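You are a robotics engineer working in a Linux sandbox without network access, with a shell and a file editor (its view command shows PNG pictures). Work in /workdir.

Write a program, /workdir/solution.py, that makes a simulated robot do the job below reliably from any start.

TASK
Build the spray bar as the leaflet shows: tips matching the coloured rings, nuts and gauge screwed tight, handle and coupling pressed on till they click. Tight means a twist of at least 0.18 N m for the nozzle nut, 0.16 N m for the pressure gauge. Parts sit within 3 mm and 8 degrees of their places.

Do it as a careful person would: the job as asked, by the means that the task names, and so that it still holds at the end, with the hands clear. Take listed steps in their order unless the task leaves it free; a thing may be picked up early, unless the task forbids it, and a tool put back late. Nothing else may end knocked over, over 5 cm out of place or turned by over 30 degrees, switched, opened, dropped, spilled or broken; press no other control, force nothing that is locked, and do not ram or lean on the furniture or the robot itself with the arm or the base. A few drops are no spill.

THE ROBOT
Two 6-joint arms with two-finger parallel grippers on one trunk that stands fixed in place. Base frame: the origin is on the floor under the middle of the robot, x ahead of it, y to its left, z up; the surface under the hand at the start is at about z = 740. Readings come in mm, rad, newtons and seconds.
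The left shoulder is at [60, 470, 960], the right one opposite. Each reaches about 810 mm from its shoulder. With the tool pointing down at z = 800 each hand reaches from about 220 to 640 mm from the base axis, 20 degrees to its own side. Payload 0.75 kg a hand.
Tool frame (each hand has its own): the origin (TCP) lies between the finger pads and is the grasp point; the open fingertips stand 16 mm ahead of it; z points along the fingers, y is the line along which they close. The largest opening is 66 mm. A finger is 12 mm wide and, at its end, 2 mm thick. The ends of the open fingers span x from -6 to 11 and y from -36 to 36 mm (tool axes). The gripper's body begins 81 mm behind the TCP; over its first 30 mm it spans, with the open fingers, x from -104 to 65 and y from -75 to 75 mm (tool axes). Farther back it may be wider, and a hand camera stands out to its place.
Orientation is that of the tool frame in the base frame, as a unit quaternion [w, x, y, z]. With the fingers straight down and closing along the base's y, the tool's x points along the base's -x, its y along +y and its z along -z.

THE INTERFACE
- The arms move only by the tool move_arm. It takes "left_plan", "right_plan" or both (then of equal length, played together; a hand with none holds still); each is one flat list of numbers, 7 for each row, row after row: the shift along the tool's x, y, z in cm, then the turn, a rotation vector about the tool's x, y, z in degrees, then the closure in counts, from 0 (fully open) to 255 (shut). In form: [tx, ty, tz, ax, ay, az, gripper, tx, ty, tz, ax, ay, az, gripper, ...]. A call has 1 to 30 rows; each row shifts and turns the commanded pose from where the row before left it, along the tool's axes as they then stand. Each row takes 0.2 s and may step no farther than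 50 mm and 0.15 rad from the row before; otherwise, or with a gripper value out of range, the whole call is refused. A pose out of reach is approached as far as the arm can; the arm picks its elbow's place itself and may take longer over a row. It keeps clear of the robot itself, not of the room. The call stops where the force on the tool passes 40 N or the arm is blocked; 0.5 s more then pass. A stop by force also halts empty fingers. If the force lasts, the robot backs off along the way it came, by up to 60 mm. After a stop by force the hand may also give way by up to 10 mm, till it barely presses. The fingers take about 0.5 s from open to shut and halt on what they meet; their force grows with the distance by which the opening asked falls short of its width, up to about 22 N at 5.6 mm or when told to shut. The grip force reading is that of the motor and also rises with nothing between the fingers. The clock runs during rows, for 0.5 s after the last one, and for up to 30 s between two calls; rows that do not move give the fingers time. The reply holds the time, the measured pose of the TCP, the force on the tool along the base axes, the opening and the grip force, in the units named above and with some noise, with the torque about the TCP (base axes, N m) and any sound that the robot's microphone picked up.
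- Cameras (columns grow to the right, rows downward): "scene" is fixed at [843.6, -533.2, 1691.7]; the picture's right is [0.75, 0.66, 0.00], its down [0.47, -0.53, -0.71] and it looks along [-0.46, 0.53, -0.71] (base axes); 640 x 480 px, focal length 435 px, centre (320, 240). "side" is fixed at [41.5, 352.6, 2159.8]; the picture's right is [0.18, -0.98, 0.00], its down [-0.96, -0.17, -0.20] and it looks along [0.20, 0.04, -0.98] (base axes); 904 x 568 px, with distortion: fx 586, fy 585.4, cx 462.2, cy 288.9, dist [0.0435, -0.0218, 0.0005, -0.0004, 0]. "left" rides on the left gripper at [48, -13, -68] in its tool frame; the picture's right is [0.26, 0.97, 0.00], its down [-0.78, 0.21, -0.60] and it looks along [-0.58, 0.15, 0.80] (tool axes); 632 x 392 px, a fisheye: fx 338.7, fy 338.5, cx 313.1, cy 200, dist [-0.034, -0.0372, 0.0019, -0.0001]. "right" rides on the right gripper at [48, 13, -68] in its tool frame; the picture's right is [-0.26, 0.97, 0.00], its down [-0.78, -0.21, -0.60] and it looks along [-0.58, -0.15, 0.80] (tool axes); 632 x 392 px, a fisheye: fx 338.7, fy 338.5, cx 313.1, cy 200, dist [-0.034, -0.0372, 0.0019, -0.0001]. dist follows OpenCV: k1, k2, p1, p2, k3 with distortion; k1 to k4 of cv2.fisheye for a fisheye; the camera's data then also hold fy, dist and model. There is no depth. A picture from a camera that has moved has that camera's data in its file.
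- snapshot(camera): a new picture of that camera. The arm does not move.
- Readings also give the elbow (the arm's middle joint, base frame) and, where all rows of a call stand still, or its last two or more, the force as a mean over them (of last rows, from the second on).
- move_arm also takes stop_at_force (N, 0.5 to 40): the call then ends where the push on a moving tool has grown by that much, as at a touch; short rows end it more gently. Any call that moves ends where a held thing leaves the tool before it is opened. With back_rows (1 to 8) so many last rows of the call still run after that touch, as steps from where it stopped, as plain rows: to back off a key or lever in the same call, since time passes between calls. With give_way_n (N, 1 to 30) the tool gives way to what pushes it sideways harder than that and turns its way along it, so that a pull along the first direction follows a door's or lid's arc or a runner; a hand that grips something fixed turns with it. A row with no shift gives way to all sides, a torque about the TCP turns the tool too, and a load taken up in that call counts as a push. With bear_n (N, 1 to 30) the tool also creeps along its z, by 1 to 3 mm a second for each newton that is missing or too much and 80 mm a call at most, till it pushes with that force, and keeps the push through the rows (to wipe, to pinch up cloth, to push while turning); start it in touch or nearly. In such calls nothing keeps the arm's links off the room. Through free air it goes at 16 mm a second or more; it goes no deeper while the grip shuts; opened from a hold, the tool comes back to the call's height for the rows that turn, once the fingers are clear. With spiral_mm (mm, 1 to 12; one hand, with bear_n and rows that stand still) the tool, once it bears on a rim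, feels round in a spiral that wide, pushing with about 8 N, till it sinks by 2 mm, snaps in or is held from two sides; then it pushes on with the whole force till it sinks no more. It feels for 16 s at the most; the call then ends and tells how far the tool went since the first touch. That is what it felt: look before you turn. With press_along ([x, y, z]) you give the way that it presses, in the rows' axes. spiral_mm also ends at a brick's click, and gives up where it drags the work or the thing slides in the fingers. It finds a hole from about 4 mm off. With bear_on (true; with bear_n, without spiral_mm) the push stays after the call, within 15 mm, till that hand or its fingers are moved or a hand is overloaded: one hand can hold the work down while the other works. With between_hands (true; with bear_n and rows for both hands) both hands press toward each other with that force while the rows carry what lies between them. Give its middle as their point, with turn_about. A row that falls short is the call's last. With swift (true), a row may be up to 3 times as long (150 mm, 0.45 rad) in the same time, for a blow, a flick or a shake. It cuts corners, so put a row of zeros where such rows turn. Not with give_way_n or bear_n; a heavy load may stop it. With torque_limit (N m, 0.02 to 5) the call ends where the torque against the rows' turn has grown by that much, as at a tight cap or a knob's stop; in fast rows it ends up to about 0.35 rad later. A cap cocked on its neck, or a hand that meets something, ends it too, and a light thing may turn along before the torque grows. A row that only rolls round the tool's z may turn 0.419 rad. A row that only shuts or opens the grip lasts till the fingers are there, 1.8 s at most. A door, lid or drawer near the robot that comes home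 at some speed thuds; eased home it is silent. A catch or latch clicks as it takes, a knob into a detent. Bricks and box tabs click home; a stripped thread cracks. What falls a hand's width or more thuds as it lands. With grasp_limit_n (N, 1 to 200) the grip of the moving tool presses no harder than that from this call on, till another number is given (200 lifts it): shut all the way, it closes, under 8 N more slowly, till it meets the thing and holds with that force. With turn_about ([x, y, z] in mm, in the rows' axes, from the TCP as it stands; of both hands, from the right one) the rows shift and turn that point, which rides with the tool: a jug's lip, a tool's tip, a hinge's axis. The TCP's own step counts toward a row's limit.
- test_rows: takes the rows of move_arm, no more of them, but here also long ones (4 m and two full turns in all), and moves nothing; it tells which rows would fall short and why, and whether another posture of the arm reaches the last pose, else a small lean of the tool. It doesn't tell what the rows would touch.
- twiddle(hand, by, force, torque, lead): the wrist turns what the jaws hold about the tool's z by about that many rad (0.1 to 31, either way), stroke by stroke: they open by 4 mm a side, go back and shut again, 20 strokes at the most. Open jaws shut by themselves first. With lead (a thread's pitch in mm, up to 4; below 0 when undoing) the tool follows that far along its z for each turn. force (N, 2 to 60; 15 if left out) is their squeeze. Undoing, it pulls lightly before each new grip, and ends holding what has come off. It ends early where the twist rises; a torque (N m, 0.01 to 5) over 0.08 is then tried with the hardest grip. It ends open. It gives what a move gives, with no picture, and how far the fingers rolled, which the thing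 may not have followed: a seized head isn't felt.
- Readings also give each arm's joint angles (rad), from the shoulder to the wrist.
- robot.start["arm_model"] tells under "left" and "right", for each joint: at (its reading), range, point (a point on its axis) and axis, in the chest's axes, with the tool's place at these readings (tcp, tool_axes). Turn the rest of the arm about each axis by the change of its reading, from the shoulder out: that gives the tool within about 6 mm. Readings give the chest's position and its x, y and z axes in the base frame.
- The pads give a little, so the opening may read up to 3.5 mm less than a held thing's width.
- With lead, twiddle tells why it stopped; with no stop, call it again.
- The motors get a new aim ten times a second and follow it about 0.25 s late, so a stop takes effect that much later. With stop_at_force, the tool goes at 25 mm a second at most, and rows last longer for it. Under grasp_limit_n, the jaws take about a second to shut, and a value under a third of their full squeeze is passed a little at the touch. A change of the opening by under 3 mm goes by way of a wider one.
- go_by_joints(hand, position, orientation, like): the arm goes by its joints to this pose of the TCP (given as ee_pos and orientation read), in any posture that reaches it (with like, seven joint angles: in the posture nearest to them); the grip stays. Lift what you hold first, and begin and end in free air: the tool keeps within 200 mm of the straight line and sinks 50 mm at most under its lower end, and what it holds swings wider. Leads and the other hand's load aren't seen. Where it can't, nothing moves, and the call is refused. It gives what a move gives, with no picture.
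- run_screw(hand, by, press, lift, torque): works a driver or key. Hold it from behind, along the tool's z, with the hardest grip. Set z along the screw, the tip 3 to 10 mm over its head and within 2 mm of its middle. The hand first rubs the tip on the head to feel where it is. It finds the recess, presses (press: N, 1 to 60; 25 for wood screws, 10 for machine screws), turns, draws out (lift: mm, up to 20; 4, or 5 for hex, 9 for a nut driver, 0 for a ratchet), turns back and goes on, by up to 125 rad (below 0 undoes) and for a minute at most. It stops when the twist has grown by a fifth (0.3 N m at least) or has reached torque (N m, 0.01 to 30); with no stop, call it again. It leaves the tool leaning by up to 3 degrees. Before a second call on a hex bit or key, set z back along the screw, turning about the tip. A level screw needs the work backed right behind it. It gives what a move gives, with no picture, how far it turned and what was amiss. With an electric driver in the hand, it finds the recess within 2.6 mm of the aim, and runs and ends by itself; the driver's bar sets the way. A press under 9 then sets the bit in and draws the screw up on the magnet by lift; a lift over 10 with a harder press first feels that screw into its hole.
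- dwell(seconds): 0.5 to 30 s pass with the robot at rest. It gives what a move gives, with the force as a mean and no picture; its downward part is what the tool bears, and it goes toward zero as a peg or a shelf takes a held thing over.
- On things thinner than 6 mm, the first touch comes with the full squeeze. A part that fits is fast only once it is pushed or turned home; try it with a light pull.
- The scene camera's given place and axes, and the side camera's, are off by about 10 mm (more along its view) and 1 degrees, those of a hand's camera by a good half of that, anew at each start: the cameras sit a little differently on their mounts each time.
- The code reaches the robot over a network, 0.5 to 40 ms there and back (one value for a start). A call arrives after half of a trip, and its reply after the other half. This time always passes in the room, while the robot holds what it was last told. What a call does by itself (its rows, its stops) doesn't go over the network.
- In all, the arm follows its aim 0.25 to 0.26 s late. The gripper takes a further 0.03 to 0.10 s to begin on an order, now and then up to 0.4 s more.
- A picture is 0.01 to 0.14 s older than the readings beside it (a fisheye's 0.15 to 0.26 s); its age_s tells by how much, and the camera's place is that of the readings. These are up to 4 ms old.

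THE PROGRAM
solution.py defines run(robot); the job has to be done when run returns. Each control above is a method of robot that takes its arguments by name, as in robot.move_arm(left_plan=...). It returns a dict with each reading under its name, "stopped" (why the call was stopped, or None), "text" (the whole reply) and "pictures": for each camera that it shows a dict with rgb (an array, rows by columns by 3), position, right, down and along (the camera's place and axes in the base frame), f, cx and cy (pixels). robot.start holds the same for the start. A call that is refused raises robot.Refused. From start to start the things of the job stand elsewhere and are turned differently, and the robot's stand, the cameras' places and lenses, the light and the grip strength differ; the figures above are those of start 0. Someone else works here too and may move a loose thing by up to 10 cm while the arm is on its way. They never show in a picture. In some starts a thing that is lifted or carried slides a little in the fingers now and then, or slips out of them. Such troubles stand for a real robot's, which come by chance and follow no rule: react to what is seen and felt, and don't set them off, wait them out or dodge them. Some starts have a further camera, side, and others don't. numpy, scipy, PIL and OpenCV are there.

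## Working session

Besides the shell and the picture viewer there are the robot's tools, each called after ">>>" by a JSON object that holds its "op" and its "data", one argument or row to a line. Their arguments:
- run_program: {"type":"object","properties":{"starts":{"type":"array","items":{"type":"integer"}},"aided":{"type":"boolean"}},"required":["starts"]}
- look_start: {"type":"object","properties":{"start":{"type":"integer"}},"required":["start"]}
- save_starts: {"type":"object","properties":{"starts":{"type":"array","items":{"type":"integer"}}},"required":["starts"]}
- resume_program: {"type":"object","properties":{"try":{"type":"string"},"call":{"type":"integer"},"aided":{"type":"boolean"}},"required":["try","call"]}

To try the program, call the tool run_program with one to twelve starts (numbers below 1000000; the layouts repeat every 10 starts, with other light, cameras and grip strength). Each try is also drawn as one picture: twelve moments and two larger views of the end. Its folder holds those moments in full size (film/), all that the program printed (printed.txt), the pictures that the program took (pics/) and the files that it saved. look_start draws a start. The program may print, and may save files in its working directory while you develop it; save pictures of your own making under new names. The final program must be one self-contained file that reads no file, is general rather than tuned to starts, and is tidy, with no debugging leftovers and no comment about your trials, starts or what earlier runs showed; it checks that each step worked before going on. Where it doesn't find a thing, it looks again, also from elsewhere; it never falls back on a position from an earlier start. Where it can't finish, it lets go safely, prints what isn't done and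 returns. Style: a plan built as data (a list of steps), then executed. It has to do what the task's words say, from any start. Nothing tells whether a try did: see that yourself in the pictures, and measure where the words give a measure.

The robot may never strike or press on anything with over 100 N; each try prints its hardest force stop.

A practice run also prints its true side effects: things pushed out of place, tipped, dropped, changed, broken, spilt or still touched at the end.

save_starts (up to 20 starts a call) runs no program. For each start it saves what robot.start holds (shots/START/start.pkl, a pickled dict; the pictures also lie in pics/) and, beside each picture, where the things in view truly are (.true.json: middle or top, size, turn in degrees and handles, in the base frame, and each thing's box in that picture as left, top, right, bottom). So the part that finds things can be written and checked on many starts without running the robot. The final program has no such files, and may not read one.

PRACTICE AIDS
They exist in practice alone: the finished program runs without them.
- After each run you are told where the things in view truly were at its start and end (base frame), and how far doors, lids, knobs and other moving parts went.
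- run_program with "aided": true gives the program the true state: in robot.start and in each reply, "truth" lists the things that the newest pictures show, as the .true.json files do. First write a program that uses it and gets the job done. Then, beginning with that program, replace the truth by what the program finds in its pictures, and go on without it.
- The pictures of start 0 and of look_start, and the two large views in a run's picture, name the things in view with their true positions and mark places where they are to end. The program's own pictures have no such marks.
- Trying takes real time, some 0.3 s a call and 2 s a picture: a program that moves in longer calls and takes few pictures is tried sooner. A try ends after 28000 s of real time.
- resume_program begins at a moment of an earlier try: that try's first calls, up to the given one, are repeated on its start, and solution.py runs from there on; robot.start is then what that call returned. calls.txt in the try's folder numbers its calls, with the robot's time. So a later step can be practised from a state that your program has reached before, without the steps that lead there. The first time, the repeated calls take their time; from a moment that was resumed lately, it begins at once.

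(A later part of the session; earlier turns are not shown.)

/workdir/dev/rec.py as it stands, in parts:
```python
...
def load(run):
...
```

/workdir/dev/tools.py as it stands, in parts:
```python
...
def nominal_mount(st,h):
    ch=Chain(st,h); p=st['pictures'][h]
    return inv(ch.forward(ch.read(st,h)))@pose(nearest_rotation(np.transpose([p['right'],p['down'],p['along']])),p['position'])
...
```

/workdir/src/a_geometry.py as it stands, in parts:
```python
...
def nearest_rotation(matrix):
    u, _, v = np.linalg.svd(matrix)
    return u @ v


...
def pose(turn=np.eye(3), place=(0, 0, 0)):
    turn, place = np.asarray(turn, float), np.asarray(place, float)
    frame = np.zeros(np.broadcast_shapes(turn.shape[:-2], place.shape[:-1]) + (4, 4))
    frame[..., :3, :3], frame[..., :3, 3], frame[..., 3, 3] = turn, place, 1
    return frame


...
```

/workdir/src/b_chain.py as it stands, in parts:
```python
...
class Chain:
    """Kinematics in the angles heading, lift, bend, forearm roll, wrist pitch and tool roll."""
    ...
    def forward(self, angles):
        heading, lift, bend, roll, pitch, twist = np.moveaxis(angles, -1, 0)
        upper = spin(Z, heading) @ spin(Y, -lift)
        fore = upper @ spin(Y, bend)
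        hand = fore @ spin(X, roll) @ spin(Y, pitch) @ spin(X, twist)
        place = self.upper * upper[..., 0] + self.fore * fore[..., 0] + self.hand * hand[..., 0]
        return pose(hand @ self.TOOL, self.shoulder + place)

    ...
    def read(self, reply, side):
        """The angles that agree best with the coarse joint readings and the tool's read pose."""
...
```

```bash
cd /workdir; cat dev/lib.py dev/rec.py dev/tools.py dev/exp.py; cat solution.py; cat dev/s8.py dev/s1.py
```

```text
"""Development only: loads the source files into one namespace."""
import glob as _g
for _f in ['/workdir/src/_head.py']+sorted(_g.glob('/workdir/src/[a-z]_*.py')):
    exec(compile(open(_f).read(),_f,'exec'),globals())
np.set_printoptions(precision=2,suppress=True,linewidth=200)
"""Development only: records every call and reply."""
import pickle, time, numpy as np
class Rec:
    def __init__(s, robot):
        s.r=robot; s.start=robot.start; s.Refused=robot.Refused; s.n=0
        s.f=open('log.pkl','wb'); s.dump('start',{},robot.start)
    def dump(s,name,kw,r):
        pickle.dump((s.n,name,kw,r),s.f); s.f.flush()
    def note(s,name,data):
        s.dump('note',{'name':name},data)
    def __getattr__(s,name):
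        def call(**kw):
            r=getattr(s.r,name)(**kw); s.n+=1; s.dump(name,kw,r); return r
        return call
def load(run):
    import glob
    if isinstance(run,int): run=glob.glob(f'/workdir/runs/{run:03d}_*')[0]
    out=[]
    with open(run+'/log.pkl','rb') as f:
        while True:
            try: out.append(pickle.load(f))
            except (EOFError,pickle.UnpicklingError): break
    return out
from lib import *
from rec import load
from PIL import Image, ImageDraw
import pickle,time,sys
def nominal_mount(st,h):
    ch=Chain(st,h); p=st['pictures'][h]
    return inv(ch.forward(ch.read(st,h)))@pose(nearest_rotation(np.transpose([p['right'],p['down'],p['along']])),p['position'])
def logviews(run):
    L=load('/workdir/runs/'+run); st=L[0][3]; out=[]; ch={h:Chain(st,h) for h in('left','right')}; last=st
    for n,name,kw,r in L:
        if isinstance(r,dict) and 'left_ee_pos' in r: last=r
        if name=='snapshot' and kw['camera'] in ch:
            h=kw['camera']; v=View(r['pictures'][h],ch[h].read(last,h),last[h+'_width']); v.h=h; v.n=n
            v.frame=ch[h].forward(v.angles)@nominal_mount(st,h); out.append(v)
    return out,st
def draw(v,items=(),s=1.5,mask=False,text=None,crop=None,gamma=1):
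    im=v.rgb.copy() if gamma==1 else np.uint8(255*(v.rgb/255.)**gamma)
    im=cv2.resize(im,None,fx=s,fy=s,interpolation=cv2.INTER_CUBIC)
    if mask:
        cs,_=cv2.findContours(cv2.resize(v.free,None,fx=s,fy=s,interpolation=cv2.INTER_NEAREST),cv2.RETR_LIST,cv2.CHAIN_APPROX_NONE); cv2.drawContours(im,cs,-1,(0,255,255),1)
    for shape,T in items:
        eye=apply(inv(T),v.eye); e=shape.outline(eye); P=apply(T,e[:,:3])
        if v.free is not None: P=P[v.shows(P)]
        for u,w in (v.pixels(P)+.5)*s-.5: cv2.circle(im,(int(round(u)),int(round(w))),1,(255,0,255),-1)
    if crop is not None:
        P,r=crop; u,w=(v.pixels(np.array(P,float))+.5)*s; im=np.array(Image.fromarray(im).crop((int(u-r*s),int(w-r*s),int(u-r*s)+int(2*r*s),int(w-r*s)+int(2*r*s))))
    if text: cv2.putText(im,text,(4,14),0,0.45,(0,255,255),1,cv2.LINE_AA)
    return im
def save(ims,cols,name='a'):
    h=max(i.shape[0] for i in ims); w=max(i.shape[1] for i in ims); W=np.zeros((h*((len(ims)+cols-1)//cols),w*cols,3),np.uint8)
    for k,i in enumerate(ims): W[k//cols*h:k//cols*h+i.shape[0],k%cols*w:k%cols*w+i.shape[1]]=i
    Image.fromarray(W).save(f'/workdir/v/{name}.png')
def calibrate(runs,verbose=False):
    V=[]
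    for run in runs:
        v,st=logviews(run); V+=v
    cal={}
    for h in('left','right'):
        vs=[v for v in V if v.h==h]; pick={round(v.opening):v for v in vs if v.opening>30}
        M,sc=find_mount(list(pick.values()),nominal_mount(st,h)); c=cal[h]=Calibration(Chain(st,h),M)
        for v in vs:
            v.mask_fingers(M); t=time.time(); c.tweak=np.eye(4); pred=c.tool(v.angles); v.ok=c.place(v,BOARD+BAR)
            g=gap(c.tool(v.angles),pred)
            if verbose: print(h,v.n,v.ok,'%.2f %4d'%(v.board.score,v.board.count),g[:3],np.degrees(g[3:]),'%.2f'%(time.time()-t))
        if verbose: print(c.errors[:3],np.degrees(c.errors[3:12]),c.errors[12:15],np.degrees(c.errors[15:]),inv(c._parts(c.errors)[0])[:3,3])
        for v in vs:
            c.tweak=np.eye(4); v.frame=c.camera(v.angles); n=len(c.sightings)
            if v.ok: c.place(v,BOARD+BAR); del c.sightings[n:]
    return V,cal
def cached(name='t5.pkl'):
    V,cal=pickle.load(open('/workdir/dev/'+name,'rb'))
    for v in V: thaw(v)
    return V,cal
def best_views(V,P,n=8):
    P=np.array(P,float); c=[v for v in V if v.ok and v.shows(P+np.array([[0,0,0],[12,0,0],[-12,0,0],[0,12,0],[0,-12,0.]])).all() and not BOARD.covers(v.eye,P[None])[0]]
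    return sorted(c,key=lambda v:norm(v.eye-P))[:n]
def ortho_view(v,P,r=40,res=0.25,gamma=.7):
    """picture resampled on the vertical plane through P that faces the camera"""
    P=np.array(P,float); side=unit(np.cross(Z,v.eye-P)); s=np.arange(-r,r,res)
    G=P+s[None,:,None]*side-s[:,None,None]*Z
    im=np.uint8(255*(sample(v.image,v.pixels(G),cv2.INTER_CUBIC).clip(0,255)/255)**gamma).copy()
    for k in range(-r,r,10): i=int((k+r)/res); cv2.line(im,(i,0),(i,6),(0,255,255)); cv2.line(im,(0,i),(6,i),(0,255,255))
    cv2.putText(im,'%d el%.0f d%.0f'%(v.n,np.degrees(np.arcsin(unit(v.eye-P)[2])),norm(v.eye-P)),(10,20),0,.45,(0,255,255))
    return im
from scipy.optimize import least_squares
from scipy.spatial import cKDTree
def fit_dims(vs,build,p,fixed=(),reaches=(6,5,4,3,2,2,1.5),others=()):
    p=dict(p); keys=[k for k in p if k not in fixed]
    def proj(v,shape,T,vis=False):
        eye=apply(inv(T),v.eye); e=shape.outline(eye)
        if vis:
            e=e[~shape.covers(eye,e[:,:3])]; e=e[v.shows(apply(T,e[:,:3]))]
            for o in others: e=e[~o.covers(v.eye,apply(T,e[:,:3]),0.)]
        P=apply(T,e[:,:3]); uv=v.pixels(P); return P,uv,unit(v.pixels(P+.05*e[:,3:]@T[:3,:3].T)-uv)@[[0,1],[-1,0]]
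    for R in reaches:
        sh,T=build(p); ms=[]
        for v in vs:
            P,uv,n=proj(v,sh,T,True); o,w=v.find_edges(uv,n,R); ms.append((P,uv+n*o[:,None],w))
        def res(x):
            sh,T=build({**p,**{k:p[k]+d for k,d in zip(keys,x)}}); r=[]
            for v,(P,m,w) in zip(vs,ms):
                Q,uv,n=proj(v,sh,T); i=cKDTree(Q).query(P)[1]; r.append(((uv[i]-m)*n[i]).sum(1)*np.sqrt(w))
            return np.r_[np.concatenate(r),x*.5]
        x=np.zeros(len(keys))
        for _ in range(2):
            r,J=slope(res,x,1e-3); J[np.abs(J).max(1)>30]=0; W=1/(1+(r/(.3*R))**2); x=x-np.linalg.solve(J.T*W@J,J.T*W@r)
        for k,d in zip(keys,x): p[k]+=d
    print({k:round(float(v),2) for k,v in p.items()},'med %.2f'%np.median(np.abs(r)))
    return p,build(p)
def closeups(vs,shape,T,P,r,n=5,px=280):
    out=[]
    for v in vs[:n]:
        rp=r/norm(v.eye-P)*338; out.append(draw(v,[(shape,T)],s=px/2/rp,crop=(P,rp),gamma=.7)[:px,:px])
    return out+[np.zeros((9,9,3),np.uint8)]*(n-len(out))
def noted(run):
    """views of a run with the frames and fits that were noted"""
    L=load('/workdir/runs/'+run); out=[]; last=None
    for n,name,kw,r in L:
        if isinstance(r,dict) and 'left_ee_pos' in r: last=r
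        if name=='snapshot' and kw['camera'] in('left','right'):
            h=kw['camera']; v=View(r['pictures'][h],None,last[h+'_width']); v.h=h; v.n=n; v.items=[]; v.note=None; out.append(v)
        if name=='note' and kw['name']=='view': out[-1].frame,out[-1].note=r
        if name=='note' and kw['name']=='fit': out[-1].items.append(r[1:])
    return out
def surveys(name='s1.pkl'):
    D=pickle.load(open('/workdir/dev/'+name,'rb'))
    for V,cal in D.values():
        for v in V: thaw(v)
    return D
def thaw(v):
    v.image=cv2.GaussianBlur(v.rgb.astype(np.float32),(0,0),0.5); v.soft=np.sqrt(cv2.GaussianBlur(v.image,(0,0),1.8)+20)
from lib import *
from rec import Rec
import pickle
def given_mount(arm,st):
    p=st['pictures'][arm.side]
    return inv(arm.chain.forward(arm.chain.read(st,arm.side)))@pose(nearest_rotation(np.transpose([p['right'],p['down'],p['along']])),p['position'])
def hand(p,yaw=0,lean=0): return pose(spin(Z,np.radians(yaw))@spin(Y,-np.radians(lean))@DOWN,p)
def jmove(arm,a,**k):
    n=2+int(np.abs(a-arm.angles).max()/0.02); return arm.follow(np.linspace(arm.angles,a,n+1)[1:],**k)
def setup(robot,arm,other):
    s=1 if arm.side=='left' else -1; vs=[]
    for p,yaw,lean,w in (((290,s*150,980),0,0,66),((350,s*200,910),-s*60,10,50),((400,s*170,900),s*20,20,36),((430,s*260,930),-s*110,-10,66)):
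        arm.open_to(w); jmove(arm,arm.chain.inverse(hand(p,yaw,lean)),rest=2); vs.append(arm.look())
    M,sc=find_mount(vs,given_mount(arm,robot.start)); arm.model=Calibration(arm.chain,M); print('mount',sc,M[:3,3])
    for v in vs: v.mask_fingers(M); print(arm.model.place(v,BOARD),'%.2f'%v.board.score,v.board.count)
def park(arm):
    s=1 if arm.side=='left' else -1
    if arm.model and arm.tool[2,3]<140: arm.glide(shift(Z*(150-arm.tool[2,3]))@arm.tool)
    jmove(arm,arm.chain.inverse(hand((340,s*450,950))))
def see(arm,others=(),note=None):
    v=arm.look(); v.mask_fingers(arm.model.mount); b=arm.tool; ok=arm.model.place(v,BOARD,others); print('  see',arm.robot.n,ok,'%.2f'%v.board.score,v.board.count,gap(arm.tool,b)[:3])
    arm.robot.note('view',(v.frame,note)); return v
def rep(arm,t):
    r=arm.reply; h=arm.side
    print(t,'n',arm.robot.n,'t',r['time'],'tool',arm.tool[:3,3],'w',arm.opening,'gf',r[h+'_gripper_force'],'F',r[h+'_force'],'T',r[h+'_torque'],'lag',(arm.angles-arm.aim)*1000,r['stopped'],[l for l in r['text'].split('\n') if not l.startswith(('left_','right_','time','chest')) and 'joints allow' not in l])
def over(arm,goal,h=135):
    if arm.tool[2,3]<h-10: arm.glide(shift(Z*(h-arm.tool[2,3]))@arm.tool)
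    a=arm.model.angles(shift(Z*(h-goal[2,3]))@goal); assert arm.chain.allows(a),a
    jmove(arm,a)
def pick(arm,shape,xy,tipz,width,yaw,lean=0,z=0,padx=3.5,turn=0):
    P=pose(spin(Z,turn),(*xy,z)); pad=np.array([padx,0,16]); G=lambda P:hand(P[:3,3]+Z*tipz,yaw,lean)@shift(-pad)
    arm.open_to(min(66,width+24)); over(arm,G(P)); arm.glide(shift(Z*35)@G(P),rest=2,pace=.6); v=see(arm)
    f=fit_edges([(v,shape)],P,trust((5,5,.3),(1,1,5)),(10,8,6,4,3,2,1.5)); print('  part',f.frame[:3,3],'%.2f'%f.score); P=f.frame
    arm.glide(shift(Z*14)@G(P),pace=.3); print('   above',arm.miss(G(P),pad)[:3]); arm.glide(G(P),pace=.15); print('   at grip',arm.miss(G(P),pad)[:3])
    arm.grip(0); rep(arm,'gripped'); held=inv(arm.tool)@P; held[1,3]=0
    arm.glide(shift(Z*45)@arm.tool,pace=.5,rest=2); rep(arm,'lifted')
    return inhand(arm,shape,held)
def inhand(arm,shape,held,hide=True):
    v=see(arm,[(shape,arm.tool@held)]); f=fit_edges([(v,shape)],arm.tool@held,trust((1.5,.3,.7),(.5,2,2),arm.tool[:3,:3]),(8,6,4,3,2,1.5)); new=inv(arm.tool)@f.frame
    arm.robot.note('fit',(v.frame,shape,f.frame))
    g=gap(new,held); print('  held',new[:3,3],'change',g[:3],np.degrees(g[3:]),'%.2f'%f.score,f.count); return new
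def goal_for(arm,held,seat,yaw,lean=0):
    R=hand((0,0,0),yaw,lean)[:3,:3]; R=swing(R@held[:3,2],Z)@R
    return pose(R,np.array(seat)-R@held[:3,3])
def hover(arm,shape,held,top,yaw,lean=0,gapz=3,square=False):
    G=goal_for(arm,held,top,yaw,lean); over(arm,G,G[2,3]+45); arm.glide(shift(Z*18)@G,pace=.4,rest=2)
    held=inhand(arm,shape,held); G=goal_for(arm,held,top,yaw,lean)
    if square:
        P=G@held; e=wrap(np.arctan2(P[1,0],P[0,0]),np.pi); print('   yaw',np.degrees(e)); G=turned_about(np.array(top,float),spin(Z,-e))@G
    arm.glide(shift(Z*gapz)@G,pace=.15); print('   hover',arm.miss(G,held[:3,3])[:3]); return G,held
def down(arm,G,held,depths):
    for d in depths:
        arm.glide(shift(-Z*d)@G,pace=.1,gain=0); rep(arm,'  down %g: %s'%(d,arm.miss(G,held[:3,3])[:3]))
def leave(arm,width,h=35):
    arm.follow([arm.angles],way=np.zeros(6),gain=0); arm.open_to(min(66,width+14)); arm.send([arm.aim+1e-4],2); rep(arm,'opened'); arm.glide(shift(Z*h)@arm.tool,pace=.3,rest=2); rep(arm,'left'); return see(arm)
def keep(arms,name):
    rb=arms['left'].robot
    for a in arms.values(): a.robot=None
    pickle.dump((rb.n,arms),open(name+'.pkl','wb')); print('CHECKPOINT',name,rb.n)
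    for a in arms.values(): a.robot=rb
def restore(robot,path):
    n,arms=pickle.load(open(path,'rb')); robot.n=n
    for a in arms.values(): a.robot=robot
    return arms

def bear(arm,G,held,n=8,rows=1,**k):
    t=arm.reply['time']; arm.send([arm.aim]*rows,bear_n=n,press_along=(-Z@arm.tool[:3,:3]).round(4).tolist(),**k); arm._forget_aim(np.zeros(6))
    rep(arm,'  bear %.1fs: %s'%(arm.reply['time']-t,arm.miss(G,held[:3,3])[:3]))

def put(arm,held,xy,yaw,width):
    G=goal_for(arm,held,(*xy,0),yaw); over(arm,G); arm.glide(shift(Z*12)@G,pace=.6); arm.glide(G,pace=.15); leave(arm,width)
def twid(arm,**k):
    t=arm.reply['time']; a=arm.angles; arm._read(arm.robot.twiddle(hand=arm.side,**k)); arm._forget_aim(np.zeros(6)); arm.open_to(arm.opening); rep(arm,'twiddle %.1fs'%(arm.reply['time']-t)); print('   angles',a,arm.angles)
def turn_test(arm,axis,width,n,step=0.3,limit=0.6):
    axis=np.array([*axis,0.]); total=0
    for i in range(n):
        if arm.angles[5]+step>2.9:
            arm._forget_aim(np.zeros(6)) if False else None
            T=arm.tool; arm.open_to(min(66,width+14)); arm.follow([arm.angles+1e-3*Z[[0,2,0,0,0,0]]],rest=1)
            arm.follow(arm.model.angles(np.array([turned_about(axis,spin(Z,a))@T for a in np.linspace(0,4.5,60)]))); arm.grip(0); rep(arm,'regrip')
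        cmd=arm.model.tool(arm.aim); a0=arm.angles[5]
        T=pose(spin(Z,-step)@cmd[:3,:3],cmd[:3,3]); off=arm.tool[:3,3]-axis; T[:3,3]+=spin(Z,-step)@off-off-Z*step*0.25
        arm.send(list(arm.model.angles(line(cmd,T,3)))); total+=arm.angles[5]-a0; r=arm.reply; h=arm.side
        print('%.2f'%total,arm.tool[:3,3],r[h+'_force'],r[h+'_torque'],'twist lag %.0f'%((arm.angles-arm.aim)[5]*1000),arm.opening,[l for l in r['text'].split('\n') if not l.startswith(('left_','right_','time','chest')) and 'joints allow' not in l])
        if abs(r[h+'_torque'][2])>limit: break
def notes(r): return [l for l in r['text'].split('\n') if not l.startswith(('left_','right_','time','chest')) and 'joints allow' not in l]
def screw_test(arm,axis,z,width,padx=2.5,limit=0.15,fine=14,grasp=200):
    axis=np.array([*axis,0.]); total=0; G0=hand(axis+Z*z,35)@shift(-X*padx); tw=arm.model.angles(G0)[5]
    at=lambda t: turned_about(axis,spin(Z,tw-t))@G0
    arc=lambda a,b,dz=0: arm.model.angles(np.array([shift(-Z*dz)@at(t) for t in np.linspace(a,b,2+int(abs(b-a)/.05))[1:]]))
    for k in range(6):
        arm.open_to(min(66,width+16)); arm.follow(arc(arm.angles[5],arm.angles[5]),rest=1,gain=0); arm.follow(arc(arm.angles[5],-2.8),pace=2.8,swift=True); print('  back',arm.miss(at(-2.8),X*padx)[:3])
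        arm.grip(0,grasp_limit_n=grasp); a0=arm.angles[5]; t=arm.reply['time']
        dz=3-arm.miss(at(a0),X*padx)[2]; st=arm.follow(arc(a0,2.0,dz),gain=0,way=np.array([0,-1,1,0,-1,1.]),torque_limit=limit); total+=arm.angles[5]-a0; rep(arm,'stroke %.2f %s'%(total,arm.miss(at(arm.angles[5]),X*padx)[:3]))
        if st: break
    for i in range(fine):
        a0=arm.angles[5]; arm.send([arm.aim+np.eye(6)[5]*0.025],2); total+=arm.angles[5]-a0; r=arm.reply; h=arm.side
        print('%.3f'%total,arm.miss(at(arm.angles[5]),X*padx)[:3],r[h+'_torque'],'lag %.0f'%((arm.angles-arm.aim)[5]*1000),arm.opening,notes(r))
import sys; sys.path.insert(0,'/workdir/dev')
from exp import *
POSES={'left':[((240,110,1000),0,-8,52),((400,120,930),-90,0,36),((470,130,1010),-10,12,66),((440,380,1010),25,10,66),((430,280,1000),90,0,66),((240,380,1000),0,-8,66),((330,330,960),0,-8,66)],
 'right':[((240,-200,1000),0,-8,52),((420,-250,930),90,0,36),((480,-220,1010),10,12,66),((450,-500,1010),-20,10,66),((430,-400,1000),-90,0,66),((240,-500,1000),0,-8,66),((330,-420,960),0,-8,66)]}
def run(robot):
    robot=Rec(robot); arms={h:Arm(robot,h) for h in POSES}
    jmove(arms['right'],arms['right'].chain.inverse(hand((340,-450,1000))))
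    for h,arm in arms.items():
        for p,yaw,lean,w in POSES[h]:
            arm.open_to(w); jmove(arm,arm.chain.inverse(hand(p,yaw,lean)),rest=1); arm.look()
        jmove(arm,arm.chain.inverse(hand((340,450 if h=='left' else -450,1000))))
from tools import *
D=surveys(); TR=pickle.load(open('truth.pkl','rb')); E=pickle.load(open('easels.pkl','rb')); I=np.eye(4)
rows=[]; ims=[]; t0=time.time(); tp=0
for s in map(int,sys.argv[1].split(',')):
    V=D[s][0]; others=[(BOARD,I),(BAR,I),(LABEL,I),(SHIRTS,I),(EASEL,E[s])]
    tr=[(n.replace('nozzle ','').replace('spray ','').replace('pressure ',''),c,t) for n,c,t in TR[s-20][1]]
    for v in V:
        t=time.time(); P=find_parts(v,KINDS,others); tp+=time.time()-t; hit=set()
        for k,f in P:
            st=filled(v,k.shape,f.frame); px=0; p=f.frame[:3,3]; j=min(range(len(tr)),key=lambda j:flat_distance(tr[j][1],p)); d=flat_distance(tr[j][1],p)
            true=d<14 and tr[j][0]==k.name; 
            if true: hit.add(j)
            rows.append(dict(s=s,n=v.n,k=k.name,st=st,sc=f.score,seen=f.seen,cnt=f.count,true=true,near=tr[j][0] if d<30 else '',d=d,tilt=np.degrees(np.arccos(f.frame[2,2])),tt=tr[j][2],dist=norm(p-v.eye),frame=f.frame,px=px))
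        for j,(n,c,t) in enumerate(tr):
            if j not in hit and v.shows(c+np.array([[16,0,0],[-16,0,0],[0,16,0],[0,-16,0],[0,0,16.],[0,0,-12]]),others).all() and norm(c-v.eye)<480: K={k.name:k for k in KINDS}[n]; rows.append(dict(s=s,n=v.n,k=n,st=0,sc=0,seen=0,true=None,tilt=t,dist=norm(c-v.eye),frame=shift(c+Z*(K.foot-{'strainer':16,'nut':12,'gauge':23}.get(n,11)))))
pickle.dump(rows,open('s8.pkl','wb')); print('time',time.time()-t0,'patches',tp,len(rows))
from tools import *
D={}
for s in range(20,30):
    V,cal=calibrate([f'017_start{s}'])
    print(s,' '.join('%s%.2f/%d'%('' if v.ok else '!',v.board.score,v.board.count) for v in V))
    for v in V: v.image=v.soft=None
    D[s]=(V,cal)
pickle.dump(D,open('s1.pkl','wb'))
```

View /workdir/start0/pics/000_scene.png

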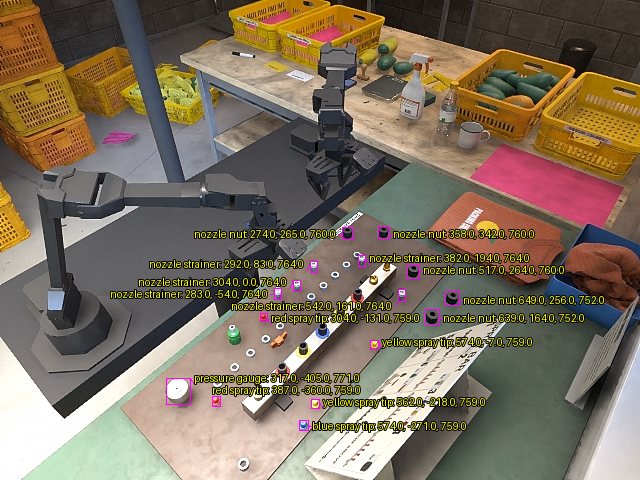

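View /workdir/start0/pics/000_side.png

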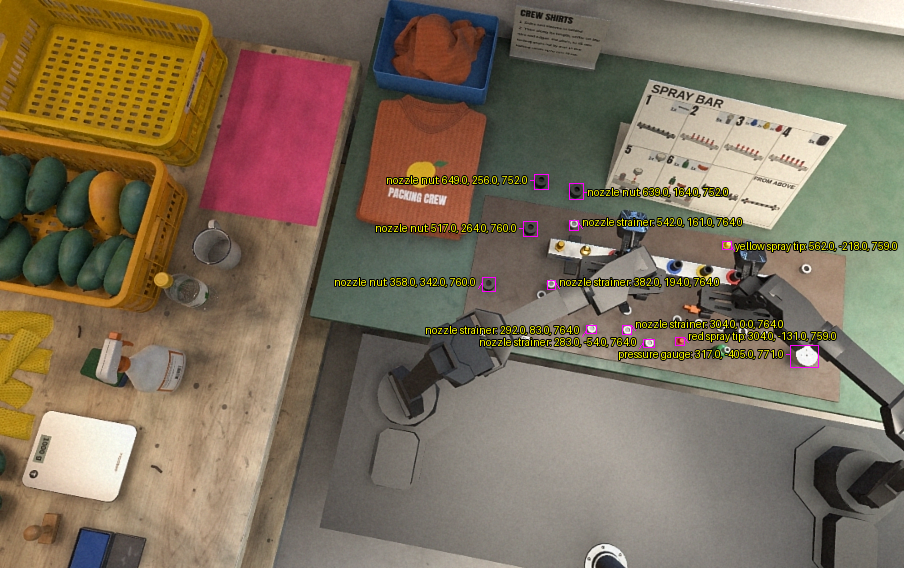

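```bash
cd /workdir/dev; ls ../runs; cat > a.py <<'EOF'
from tools import *
for run in ['017_start20']+[r for r in sorted(__import__('os').listdir('../runs')) if r.startswith(('012','015'))]:
    L=load('/workdir/runs/'+run); st=L[0][3]; last=st; out=[]
    if 'arm_model' not in st or 'left' not in st['pictures']: print(run,'no', st.keys()); continue
    ch={h:Chain(st,h) for h in('left','right')}
    for n,name,kw,r in L:
        if isinstance(r,dict) and 'left_ee_pos' in r: last=r
        if name=='snapshot' and kw['camera'] in ch:
            h=kw['camera']; p=r['pictures'][h]
            C=pose(nearest_rotation(np.transpose([p['right'],p['down'],p['along']])),p['position'])
            g=gap(C@inv(nominal_mount(st,h)),ch[h].forward(ch[h].read(last,h))); out.append(np.r_[g[:3],np.degrees(g[3:]),p.get('age_s',0)])
    print(run); print(np.array(out)[:14])
print({k:v for k,v in p.items() if k!='rgb'}); print(r.keys(), r['text'])
print(ch['left'].upper,ch['left'].fore,ch['left'].hand,ch['left'].low,ch['left'].high)
EOF
python a.py
```

```text
002_start8
003_start0
004_start0
004_start11
005_start0
006_start0
006_start4
007_start0
008_start0
009_start0
010_start0
011_start0
012_start0
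013_start0
014_start0
015_start0
016_start0
017_start20
017_start21
017_start22
017_start23
017_start24
017_start25
017_start26
017_start27
017_start28
017_start29
017_start20
[[ 0.34 -0.09  0.16 -0.03 -0.01 -0.02  0.19]
 [ 0.51 -0.29  0.43 -0.18  0.13 -0.01  0.18]
 [ 0.34  0.17  0.24 -0.02 -0.03 -0.01  0.19]
 [-0.19 -0.6   0.16  0.06  0.02 -0.01  0.18]
 [ 0.04 -0.41  0.15  0.09  0.11 -0.02  0.17]
 [ 0.5   0.1   0.11  0.08 -0.08 -0.09  0.19]
 [ 0.48  0.05 -0.06 -0.01  0.01 -0.05  0.18]
 [ 0.02 -0.14 -0.12 -0.   -0.03  0.12  0.22]
 [-1.46  0.34  0.03  0.17  0.15  0.05  0.24]
 [-0.2  -0.01  0.01 -0.01 -0.01  0.04  0.23]
 [-0.16 -0.33 -0.02 -0.04 -0.05  0.05  0.25]
 [-0.4  -1.3   0.04 -0.2   0.16  0.11  0.23]
 [-0.11  0.24 -0.12  0.03 -0.03  0.06  0.22]
 [ 0.15  0.3  -0.21  0.02 -0.07  0.07  0.25]]
012_start0 no dict_keys(['stopped', 'text', 'time', 'left_ee_pos', 'left_orientation', 'left_force', 'left_torque', 'left_width', 'left_gripper_force', 'left_joint angles', 'left_elbow', 'right_ee_pos', 'right_orientation', 'right_force', 'right_torque', 'right_width', 'right_gripper_force', 'right_joint angles', 'right_elbow', 'chest position', 'chest axes', 'taken', 'pictures', 'arm_model'])
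015_start0 no dict_keys(['stopped', 'text', 'time', 'left_ee_pos', 'left_orientation', 'left_force', 'left_torque', 'left_width', 'left_gripper_force', 'left_joint angles', 'left_elbow', 'right_ee_pos', 'right_orientation', 'right_force', 'right_torque', 'right_width', 'right_gripper_force', 'right_joint angles', 'right_elbow', 'chest position', 'chest axes', 'taken', 'pictures', 'arm_model'])
{'position': array([ 290.8, -407.1, 1035. ]), 'right': array([ 0.26,  0.97, -0.04]), 'down': array([ 0.85, -0.21,  0.48]), 'along': array([ 0.46, -0.16, -0.87]), 'f': 338.7, 'cx': 313.1, 'cy': 200.0, 'fy': 338.5, 'dist': array([-0.03, -0.04,  0.  , -0.  ]), 'model': 'fisheye', 'age_s': 0.247}
dict_keys(['stopped', 'text', 'time', 'left_ee_pos', 'left_orientation', 'left_force', 'left_torque', 'left_width', 'left_gripper_force', 'left_joint angles', 'left_elbow', 'right_ee_pos', 'right_orientation', 'right_force', 'right_torque', 'right_width', 'right_gripper_force', 'right_joint angles', 'right_elbow', "right joints allow a turn about the tool's z of", 'chest position', 'chest axes', 'pictures']) time: 45.9
left_ee_pos: [336.0, 449.5, 998.1]
left_orientation: [-0.009, -0.003, 1.0, 0.003]
left_force: [3.7, 0.4, -0.4]
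left_torque: [-0.04, -0.04, 0.02]
left_width: 65.9
left_gripper_force: 0.1
left_joint angles: [0.077, -0.236, 0.0, 2.033, -0.005, 1.361, 0.082]
left_elbow: [48.0, 470.9, 1266.0]
right_ee_pos: [341.6, -449.0, 997.5]
right_orientation: [-0.003, -0.005, 1.0, 0.002]
right_force: [2.7, 1.1, -2.3]
right_torque: [0.04, 0.27, -0.02]
right_width: 65.9
right_gripper_force: 0.2
right_joint angles: [0.072, -0.223, 0.0, 2.025, 0.005, 1.347, 0.059]
right_elbow: [52.1, -471.1, 1265.9]
right joints allow a turn about the tool's z of: [2.967, -2.967]
chest position: [-0.1, -0.0, 960.1]
chest axes: [[1.0, 0.0, 0.0], [0.0, 1.0, 0.0], [0.0, 0.0, 1.0]]
305.8226144944497 299.97857267928447 199.7264879821723 [-2.99  0.21  0.3  -2.99  0.25 -3.  ] [2.99 3.13 2.85 3.   2.14 2.99]
```

```bash
cd /workdir/dev; cat > a.py <<'EOF'
from tools import *
st=load('/workdir/runs/009_start0')[0][3]
if 'left' not in st['pictures']: st=load('/workdir/runs/006_start0')[0][3]
ch={h:Chain(st,h) for h in('left','right')}
for run in ['009_start0','012_start0','015_start0']:
    L=load('/workdir/runs/'+run); last=L[0][3]; out=[]; rows=0
    for n,name,kw,r in L:
        if name=='snapshot' and kw['camera'] in ch:
            h=kw['camera']; g=gap(ch[h].forward(ch[h].read(r,h)),ch[h].forward(ch[h].read(last,h))); out.append(np.r_[g[:3],np.degrees(g[3:]),r['time']-last['time'],rows])
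        if isinstance(r,dict) and 'left_ee_pos' in r: last=r
        if name=='move_arm':
            p=np.reshape(kw.get('left_plan',kw.get('right_plan')),(-1,7)); rows=np.sum(np.abs(p[:,:6]).sum(1)<1e-4)
    print(run); print(np.array(out)[:14])
EOF
python a.py
```

```text
009_start0
[]Traceback (most recent call last):
  File "/workdir/dev/a.py", line 9, in <module>
    h=kw['camera']; g=gap(ch[h].forward(ch[h].read(r,h)),ch[h].forward(ch[h].read(last,h))); out.append(np.r_[g[:3],np.degrees(g[3:]),r['time']-last['time'],rows])
                                        ~~~~~~~~~~^^^^^
  File "/workdir/src/b_chain.py", line 58, in read
    angles = self.zero + self.sign * np.array(reply[side + "_joint angles"])[self.JOINTS]
                                              ~~~~~^^^^^^^^^^^^^^^^^^^^^^^^
KeyError: 'right_joint angles'
```

```bash
cd /workdir/dev; cat > a.py <<'EOF'
from tools import *
for run in ['017_start20','012_start0']:
    L=load('/workdir/runs/'+run)
    for n,name,kw,r in L:
        if name=='snapshot': print(run,n,kw,r.keys(),repr(r['text'])); p=r['pictures'][kw['camera']]; print([(k,list(map(float,p[k]))) for k in('position','right','down','along')]); break
p=load('/workdir/runs/017_start20')[0][3]['pictures']['left'];print([(k,list(map(float,p[k]))) for k in('position','right','down','along')])
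st=load('/workdir/runs/006_start0')[0][3]
ch={h:Chain(st,h) for h in('left','right')}
for run in ['006_start0','012_start0','015_start0']:
    L=load('/workdir/runs/'+run); last=L[0][3]; out=[]; rows=0
    for n,name,kw,r in L:
        if name=='snapshot' and kw['camera'] in ch:
            h=kw['camera']; p=r['pictures'][h]
            C=pose(nearest_rotation(np.transpose([p['right'],p['down'],p['along']])),p['position'])
            M=inv(ch[h].forward(ch[h].read(last,h)))@C; g=gap(M,nominal_mount(st,h))
            out.append(np.r_[g[:3],np.degrees(g[3:]),rows,h=='left'])
        if isinstance(r,dict) and 'left_ee_pos' in r: last=r
        if name=='move_arm':
            p=np.reshape(kw.get('left_plan',kw.get('right_plan')),(-1,7)); rows=np.sum(np.abs(p[:,:6]).sum(1)<1e-4)
    print(run); print(np.array(out)[:16])
EOF
python a.py
```

```text
017_start20 3 {'camera': 'left'} dict_keys(['stopped', 'text', 'taken', 'pictures']) 'taken'
[('position', [203.2, 96.6, 1074.1]), ('right', [-0.2524, 0.9668, 0.0386]), ('down', [0.853, 0.2034, 0.4806]), ('along', [0.4568, 0.1543, -0.876])]
012_start0 58 {'camera': 'right'} dict_keys(['stopped', 'text', 'taken', 'pictures']) 'taken'
[('position', [268.7, -407.8, 890.0]), ('right', [-0.0862, 0.9962, 0.0078]), ('down', [0.7802, 0.0627, 0.6224]), ('along', [0.6195, 0.0598, -0.7827])]
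[('position', [263.8, 155.5, 1163.1]), ('right', [-0.2503, 0.9681, 0.0141]), ('down', [0.7844, 0.1943, 0.5891]), ('along', [0.5675, 0.1585, -0.808])]
006_start0
[[ 0.08  0.17 -0.35 -0.07 -0.02 -0.05  3.    0.  ]
 [-0.01 -0.02 -0.09  0.01  0.03 -0.1   4.    0.  ]
 [-0.05 -0.09  0.02 -0.06  0.03 -0.05  4.    0.  ]
 [-0.06 -0.02 -0.03 -0.03  0.   -0.08  4.    0.  ]
 [-0.16  0.12 -0.09 -0.03 -0.   -0.1   4.    0.  ]
 [-0.23  0.1  -0.09 -0.04  0.   -0.11  4.    0.  ]
 [-0.1   0.09 -0.13 -0.03  0.01 -0.03  4.    0.  ]
 [-0.07  0.07 -0.18  0.09 -0.05  0.08  3.    1.  ]
 [-0.08 -0.12 -0.09  0.11 -0.07 -0.03  4.    1.  ]
 [-0.14 -0.11 -0.06  0.11 -0.08 -0.02  4.    1.  ]
 [-0.03 -0.16 -0.15  0.1  -0.11 -0.02  4.    1.  ]
 [-0.14 -0.16  0.16  0.08 -0.04 -0.01  4.    1.  ]
 [-0.17 -0.16  0.24  0.08 -0.05 -0.    4.    1.  ]
 [ 0.1   0.24  0.22  0.06 -0.04  0.    4.    1.  ]
 [-0.29  0.31  0.1  -0.15  0.01 -0.07  2.    0.  ]
 [-0.36  0.01  0.32 -0.11 -0.02 -0.07  2.    0.  ]]
012_start0
[[-0.21  0.33 -0.18 -0.06  0.02 -0.07  2.    0.  ]
 [-0.19  0.26  0.08 -0.03  0.04 -0.14  2.    0.  ]
 [-0.25  0.4  -0.27 -0.01 -0.01 -0.08  2.    0.  ]
 [-0.25  0.17 -0.39 -0.04 -0.   -0.05  0.    0.  ]
 [-0.31 -1.35 -0.22  0.02 -0.11 -0.1   0.    0.  ]
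 [ 0.21 -0.21 -0.47 -0.01 -0.03 -0.08  0.    0.  ]
 [ 0.32 -0.09 -0.15 -0.01 -0.02 -0.08  2.    0.  ]
 [-0.45 -0.03  0.04  0.09 -0.06  0.02  3.    1.  ]
 [-0.39 -0.08  0.13  0.09 -0.12 -0.01  2.    1.  ]
 [-0.57  0.17 -0.47  0.1  -0.08 -0.01  2.    1.  ]
 [-0.59  0.09 -0.23 -0.07  0.03 -0.04  2.    0.  ]
 [-0.57  0.64 -0.17 -0.09  0.03 -0.05  2.    0.  ]
 [-0.31  0.07 -0.03 -0.09 -0.02 -0.04  2.    0.  ]
 [-0.33  0.29 -0.21 -0.09  0.02 -0.09  0.    0.  ]
 [-0.14 -1.32 -0.29 -0.06 -0.15 -0.12  0.    0.  ]
 [-0.11 -1.15 -0.09 -0.04 -0.13 -0.07  0.    0.  ]]
015_start0
[[ 0.25 -0.09 -0.25  0.02 -0.04 -0.14  2.    0.  ]
 [-0.24  0.4  -0.09 -0.09  0.02 -0.06  2.    0.  ]
 [-0.46  0.19 -0.38 -0.07  0.04 -0.07  2.    0.  ]
 [-0.62  0.02 -0.11 -0.07 -0.02 -0.09  2.    0.  ]
 [-0.99 -0.35 -0.17 -0.14 -0.03 -0.03  2.    0.  ]
 [-0.93 -0.05 -0.1  -0.09 -0.04 -0.16  2.    0.  ]
 [-0.97  0.15 -0.46 -0.16 -0.01 -0.07  2.    0.  ]
 [-0.47 -0.13  0.13  0.14 -0.08  0.03  2.    1.  ]
 [-0.23  0.22 -0.18  0.05 -0.07  0.06  2.    1.  ]
 [ 0.08 -0.01  0.14  0.06 -0.04  0.01  2.    1.  ]
 [-0.31  0.46 -0.07  0.07 -0.1   0.    0.    1.  ]
 [-0.03  0.03 -0.23  0.04 -0.07  0.01  2.    1.  ]]
```

```bash
cd /workdir; head -40 runs/017_start20/calls.txt | cut -c1-150; sed -n 55,80p runs/015_start0/calls.txt | cut -c1-150; cat dev/lagshow.py dev/stepshow.py
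```

```text
1 2.8 s move_arm
2 4.7 s move_arm
3 4.7 s snapshot
4 8.3 s move_arm
5 8.3 s snapshot
6 11.6 s move_arm
7 11.6 s snapshot
8 14.0 s move_arm
9 14.0 s snapshot
10 16.9 s move_arm
11 17.0 s snapshot
12 20.5 s move_arm
13 20.5 s snapshot
14 22.3 s move_arm
15 22.3 s snapshot
16 23.8 s move_arm
17 26.4 s move_arm
18 26.4 s snapshot
19 29.9 s move_arm
20 29.9 s snapshot
21 33.3 s move_arm
22 33.3 s snapshot
23 35.8 s move_arm
24 35.9 s snapshot
25 39.0 s move_arm
26 39.0 s snapshot
27 42.5 s move_arm
28 42.6 s snapshot
29 44.5 s move_arm
30 44.5 s snapshot
31 45.9 s move_arm
55 99.0 s move_arm
56 101.3 s move_arm
57 103.2 s move_arm
58 103.2 s snapshot
59 104.6 s move_arm
60 106.1 s move_arm
61 107.5 s move_arm
62 109.5 s move_arm
63 109.5 s snapshot
64 110.8 s move_arm
65 112.8 s move_arm
66 114.5 s move_arm
67 114.5 s snapshot
68 115.8 s move_arm
69 117.2 s move_arm
70 118.5 s move_arm
71 119.8 s move_arm
72 121.3 s move_arm
73 121.3 s snapshot
74 186.1 s twiddle
75 186.1 s snapshot
76 230.3 s twiddle
77 230.3 s snapshot
78 231.5 s move_arm
79 233.4 s move_arm
80 233.4 s snapshot
from tools import *
run,h,n0,n1=sys.argv[1],sys.argv[2],int(sys.argv[3]),int(sys.argv[4])
L=load('/workdir/runs/'+run); st=L[0][3]; ch=Chain(st,h); a=ch.read(st,h); cmd=pose(DOWN,ch.forward(a)[:3,3]+8*Z); np.set_printoptions(precision=1,floatmode='fixed',formatter={'float':'{:6.1f}'.format})
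for n,name,kw,r in L[1:]:
    if name!='move_arm' or h+'_plan' not in kw: continue
    c0=ch.inverse(cmd); rows=np.reshape(kw[h+'_plan'],(-1,7))
    for row in rows: cmd=cmd@pose(rot(np.radians(row[3:6])),row[:3]*10)
    q=ch.read(r,h); c=ch.inverse(cmd)
    if n0<=n<=n1: print(n,len(rows),'dc',(c-c0)*1000,'dq',(q-a)*1000,'lag',(q-c)*1000,'mm',gap(ch.forward(q),cmd)[:3],'b%.2f'%q[2])
    a=q
from tools import *
run,h,n0,n1=sys.argv[1],sys.argv[2],int(sys.argv[3]),int(sys.argv[4])
L=load('/workdir/runs/'+run); st=pickle.load(open('/workdir/shots/0/start.pkl','rb')); ch=Chain(st,h); np.set_printoptions(formatter={'float':'{:5.1f}'.format})
cmd=None
for n,name,kw,r in L[1:]:
    if name!='move_arm' or h+'_plan' not in kw: continue
    q=ch.read(r,h)
    if cmd is None or n<=n0: cmd=T0=ch.forward(q); q0=q; c0=ch.inverse(cmd); continue
    for row in np.reshape(kw[h+'_plan'],(-1,7)): cmd=cmd@pose(rot(np.radians(row[3:6])),row[:3]*10)
    if n<=n1: print(n,'c',(cmd-T0)[:3,3],'p',np.array(r[h+'_ee_pos'])-T0[:3,3],'dc',(ch.inverse(cmd)-c0)*1000,'q',(q-q0)*1000)
```

```bash
cd /workdir/dev; cat > a.py <<'EOF'
from tools import *
st=load('/workdir/runs/006_start0')[0][3]
ch={h:Chain(st,h) for h in('left','right')}
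def rd(r,h): return pose(Rotation.from_quat(np.roll(r[h+'_orientation'],-1)).as_matrix(),r[h+'_ee_pos'])
def cam(p): return pose(nearest_rotation(np.transpose([p['right'],p['down'],p['along']])),p['position'])
for run in ['017_start20','015_start0']:
    L=load('/workdir/runs/'+run); last=L[0][3]; out=[]; rows=0
    for n,name,kw,r in L:
        if name=='snapshot' and kw['camera'] in ch:
            h=kw['camera']; C=cam(r['pictures'][h]); M=inv(rd(last,h))@C
            Mn=pose(nearest_rotation(np.transpose([[.26 if h=='left' else -.26,.97,0],[-.78,.21 if h=='left' else -.21,-.6],[-.58,.15 if h=='left' else -.15,.8]])),(48,-13 if h=='left' else 13,-68))
            f=gap(ch[h].forward(ch[h].read(last,h)),rd(last,h))
            out.append(np.r_[n,M[:3,3],np.degrees(gap(M,Mn)[3:]),rows,f[:3],np.degrees(f[3:]),lastmove])
        if isinstance(r,dict) and 'left_ee_pos' in r: last=r
        if name=='move_arm':
            p=np.reshape(kw.get('left_plan',kw.get('right_plan')),(-1,7)); rows=np.sum(np.abs(p[:,:6]).sum(1)<1e-4); lastmove=p[-1-rows,:6] if rows<len(p) else np.zeros(6)
    print(run); print(np.array(out)[:16])
EOF
python a.py
```

```text
017_start20
[[  3.    47.01 -12.92 -67.38  -0.02   0.16   0.16   1.     0.     0.06  -0.04  -0.04  -0.06  -0.02   0.45  -0.27   0.68  -0.03   0.48  -0.14]
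 [  5.    47.11 -12.22 -67.6    0.08   0.07   0.13   1.     0.04   0.01   0.02   0.02   0.02  -0.01   0.08   0.33   0.17  -0.17   0.03   1.9 ]
 [  7.    46.85 -12.72 -67.45  -0.05   0.24   0.1    1.     0.02   0.01   0.01  -0.01   0.03   0.01  -0.16   0.08  -0.17  -0.03  -0.27  -1.84]
 [  9.    47.58 -13.41 -67.52  -0.12   0.27   0.16   1.     0.02   0.04   0.01  -0.04   0.04  -0.04   0.09   1.08   0.13  -0.3    0.07  -1.53]
 [ 11.    47.79 -13.1  -67.28  -0.17   0.13   0.15   1.     0.02   0.01  -0.01   0.01  -0.02  -0.03   0.29   0.06   0.03  -0.27   0.08  -1.84]
 [ 13.    46.85 -12.98 -67.27  -0.19   0.14   0.19   1.     0.04  -0.    -0.07   0.02  -0.    -0.01   0.39   0.2    0.18   0.     0.17   1.9 ]
 [ 15.    46.67 -12.9  -67.34  -0.1    0.28   0.18   1.     0.05  -0.     0.04   0.01   0.05  -0.03  -0.78  -0.45   0.39  -0.01  -0.01  -0.  ]
 [ 18.    48.35  11.86 -66.83   0.16   0.24  -0.12   1.     0.02   0.04  -0.01  -0.02   0.01  -0.     0.73   0.7    0.11   0.19   0.28   0.01]
 [ 20.    48.1   13.27 -66.94  -0.03   0.16  -0.04   1.     0.04   0.04  -0.01  -0.07   0.    -0.03   0.2   -0.36   0.17   0.15   0.06  -1.91]
 [ 22.    48.61  12.2  -66.98   0.22   0.22  -0.01   1.    -0.01   0.05   0.01  -0.08  -0.05  -0.07  -0.16   0.03  -0.16  -0.01  -0.28   1.85]
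 [ 24.    48.62  11.45 -66.84   0.09   0.14  -0.11   1.    -0.09  -0.05  -0.05   0.    -0.07   0.05   0.16  -1.03   0.03   0.23   0.08   1.18]
 [ 26.    47.15  11.54 -66.82   0.22   0.14  -0.15   1.    -0.08  -0.05  -0.07   0.08  -0.07   0.02   0.24  -0.07   0.01   0.24   0.03   1.78]
 [ 28.    48.61  12.12 -66.85   0.08   0.21  -0.09   1.    -0.07   0.02   0.04   0.01  -0.02   0.     0.4   -0.09   0.15  -0.06   0.18  -1.9 ]
 [ 30.    48.29  12.25 -66.74   0.12   0.19  -0.11   1.    -0.02   0.03   0.    -0.     0.01   0.02  -0.47   0.64   0.27  -0.01   0.03   0.01]]
015_start0
[[219.    48.15  13.06 -67.26   0.21   0.15  -0.19   2.     0.06   0.03  -0.02   0.     0.04   0.01  -0.01   0.01  -0.31   0.    -0.     0.  ]
 [222.    47.75  13.59 -67.08   0.15   0.16  -0.07   2.    -0.01   0.01   0.02  -0.05  -0.05  -0.02   0.02  -0.01   0.61  -0.    -0.02  -0.04]
 [227.    47.45  13.24 -67.43   0.09   0.24  -0.11   2.     0.02  -0.     0.02  -0.02   0.03   0.01  -0.01  -0.    -0.4    0.01   0.     0.  ]
 [234.    47.31  13.1  -67.12   0.08   0.15  -0.11   2.     0.     0.03   0.     0.     0.02  -0.01  -0.01   0.    -0.31   0.     0.     0.  ]
 [238.    46.9   12.65 -67.24  -0.02   0.16  -0.07   2.     0.02   0.03   0.03  -0.04   0.04   0.01   0.01   0.01   0.52   0.03   0.01  -0.02]
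 [243.    46.94  13.09 -67.1    0.11   0.17  -0.18   2.    -0.     0.04  -0.03  -0.06  -0.04  -0.01  -0.01  -0.01  -0.4    0.     0.01   0.  ]
 [250.    46.93  13.24 -67.48  -0.02   0.17  -0.08   2.    -0.01   0.04   0.    -0.02   0.02  -0.02  -0.01  -0.01  -0.31   0.     0.     0.  ]
 [255.    47.32 -13.18 -67.28   0.03   0.06   0.16   2.    -0.     0.06   0.01  -0.04  -0.    -0.04   0.02  -0.     0.63   0.04   0.01   0.03]
 [260.    47.64 -12.85 -67.56  -0.08   0.05   0.2    2.    -0.04   0.12  -0.    -0.05  -0.02  -0.04   0.01  -0.01  -0.39   0.     0.     0.02]
 [264.    47.76 -13.12 -67.27  -0.08   0.13   0.13   2.     0.01   0.02  -0.01   0.01  -0.    -0.03  -0.03   0.03   0.37  -0.03  -0.04   0.01]
 [273.    47.2  -12.58 -67.56  -0.03   0.14   0.14   0.     0.11  -0.01   0.     0.01   0.07  -0.05   0.02   0.01   0.1   -0.02   0.1   -0.01]
 [276.    47.6  -13.11 -67.66  -0.12   0.14   0.13   2.     0.03   0.01  -0.01   0.04   0.02  -0.02   0.01  -0.01  -0.31   0.01   0.     0.01]]
```

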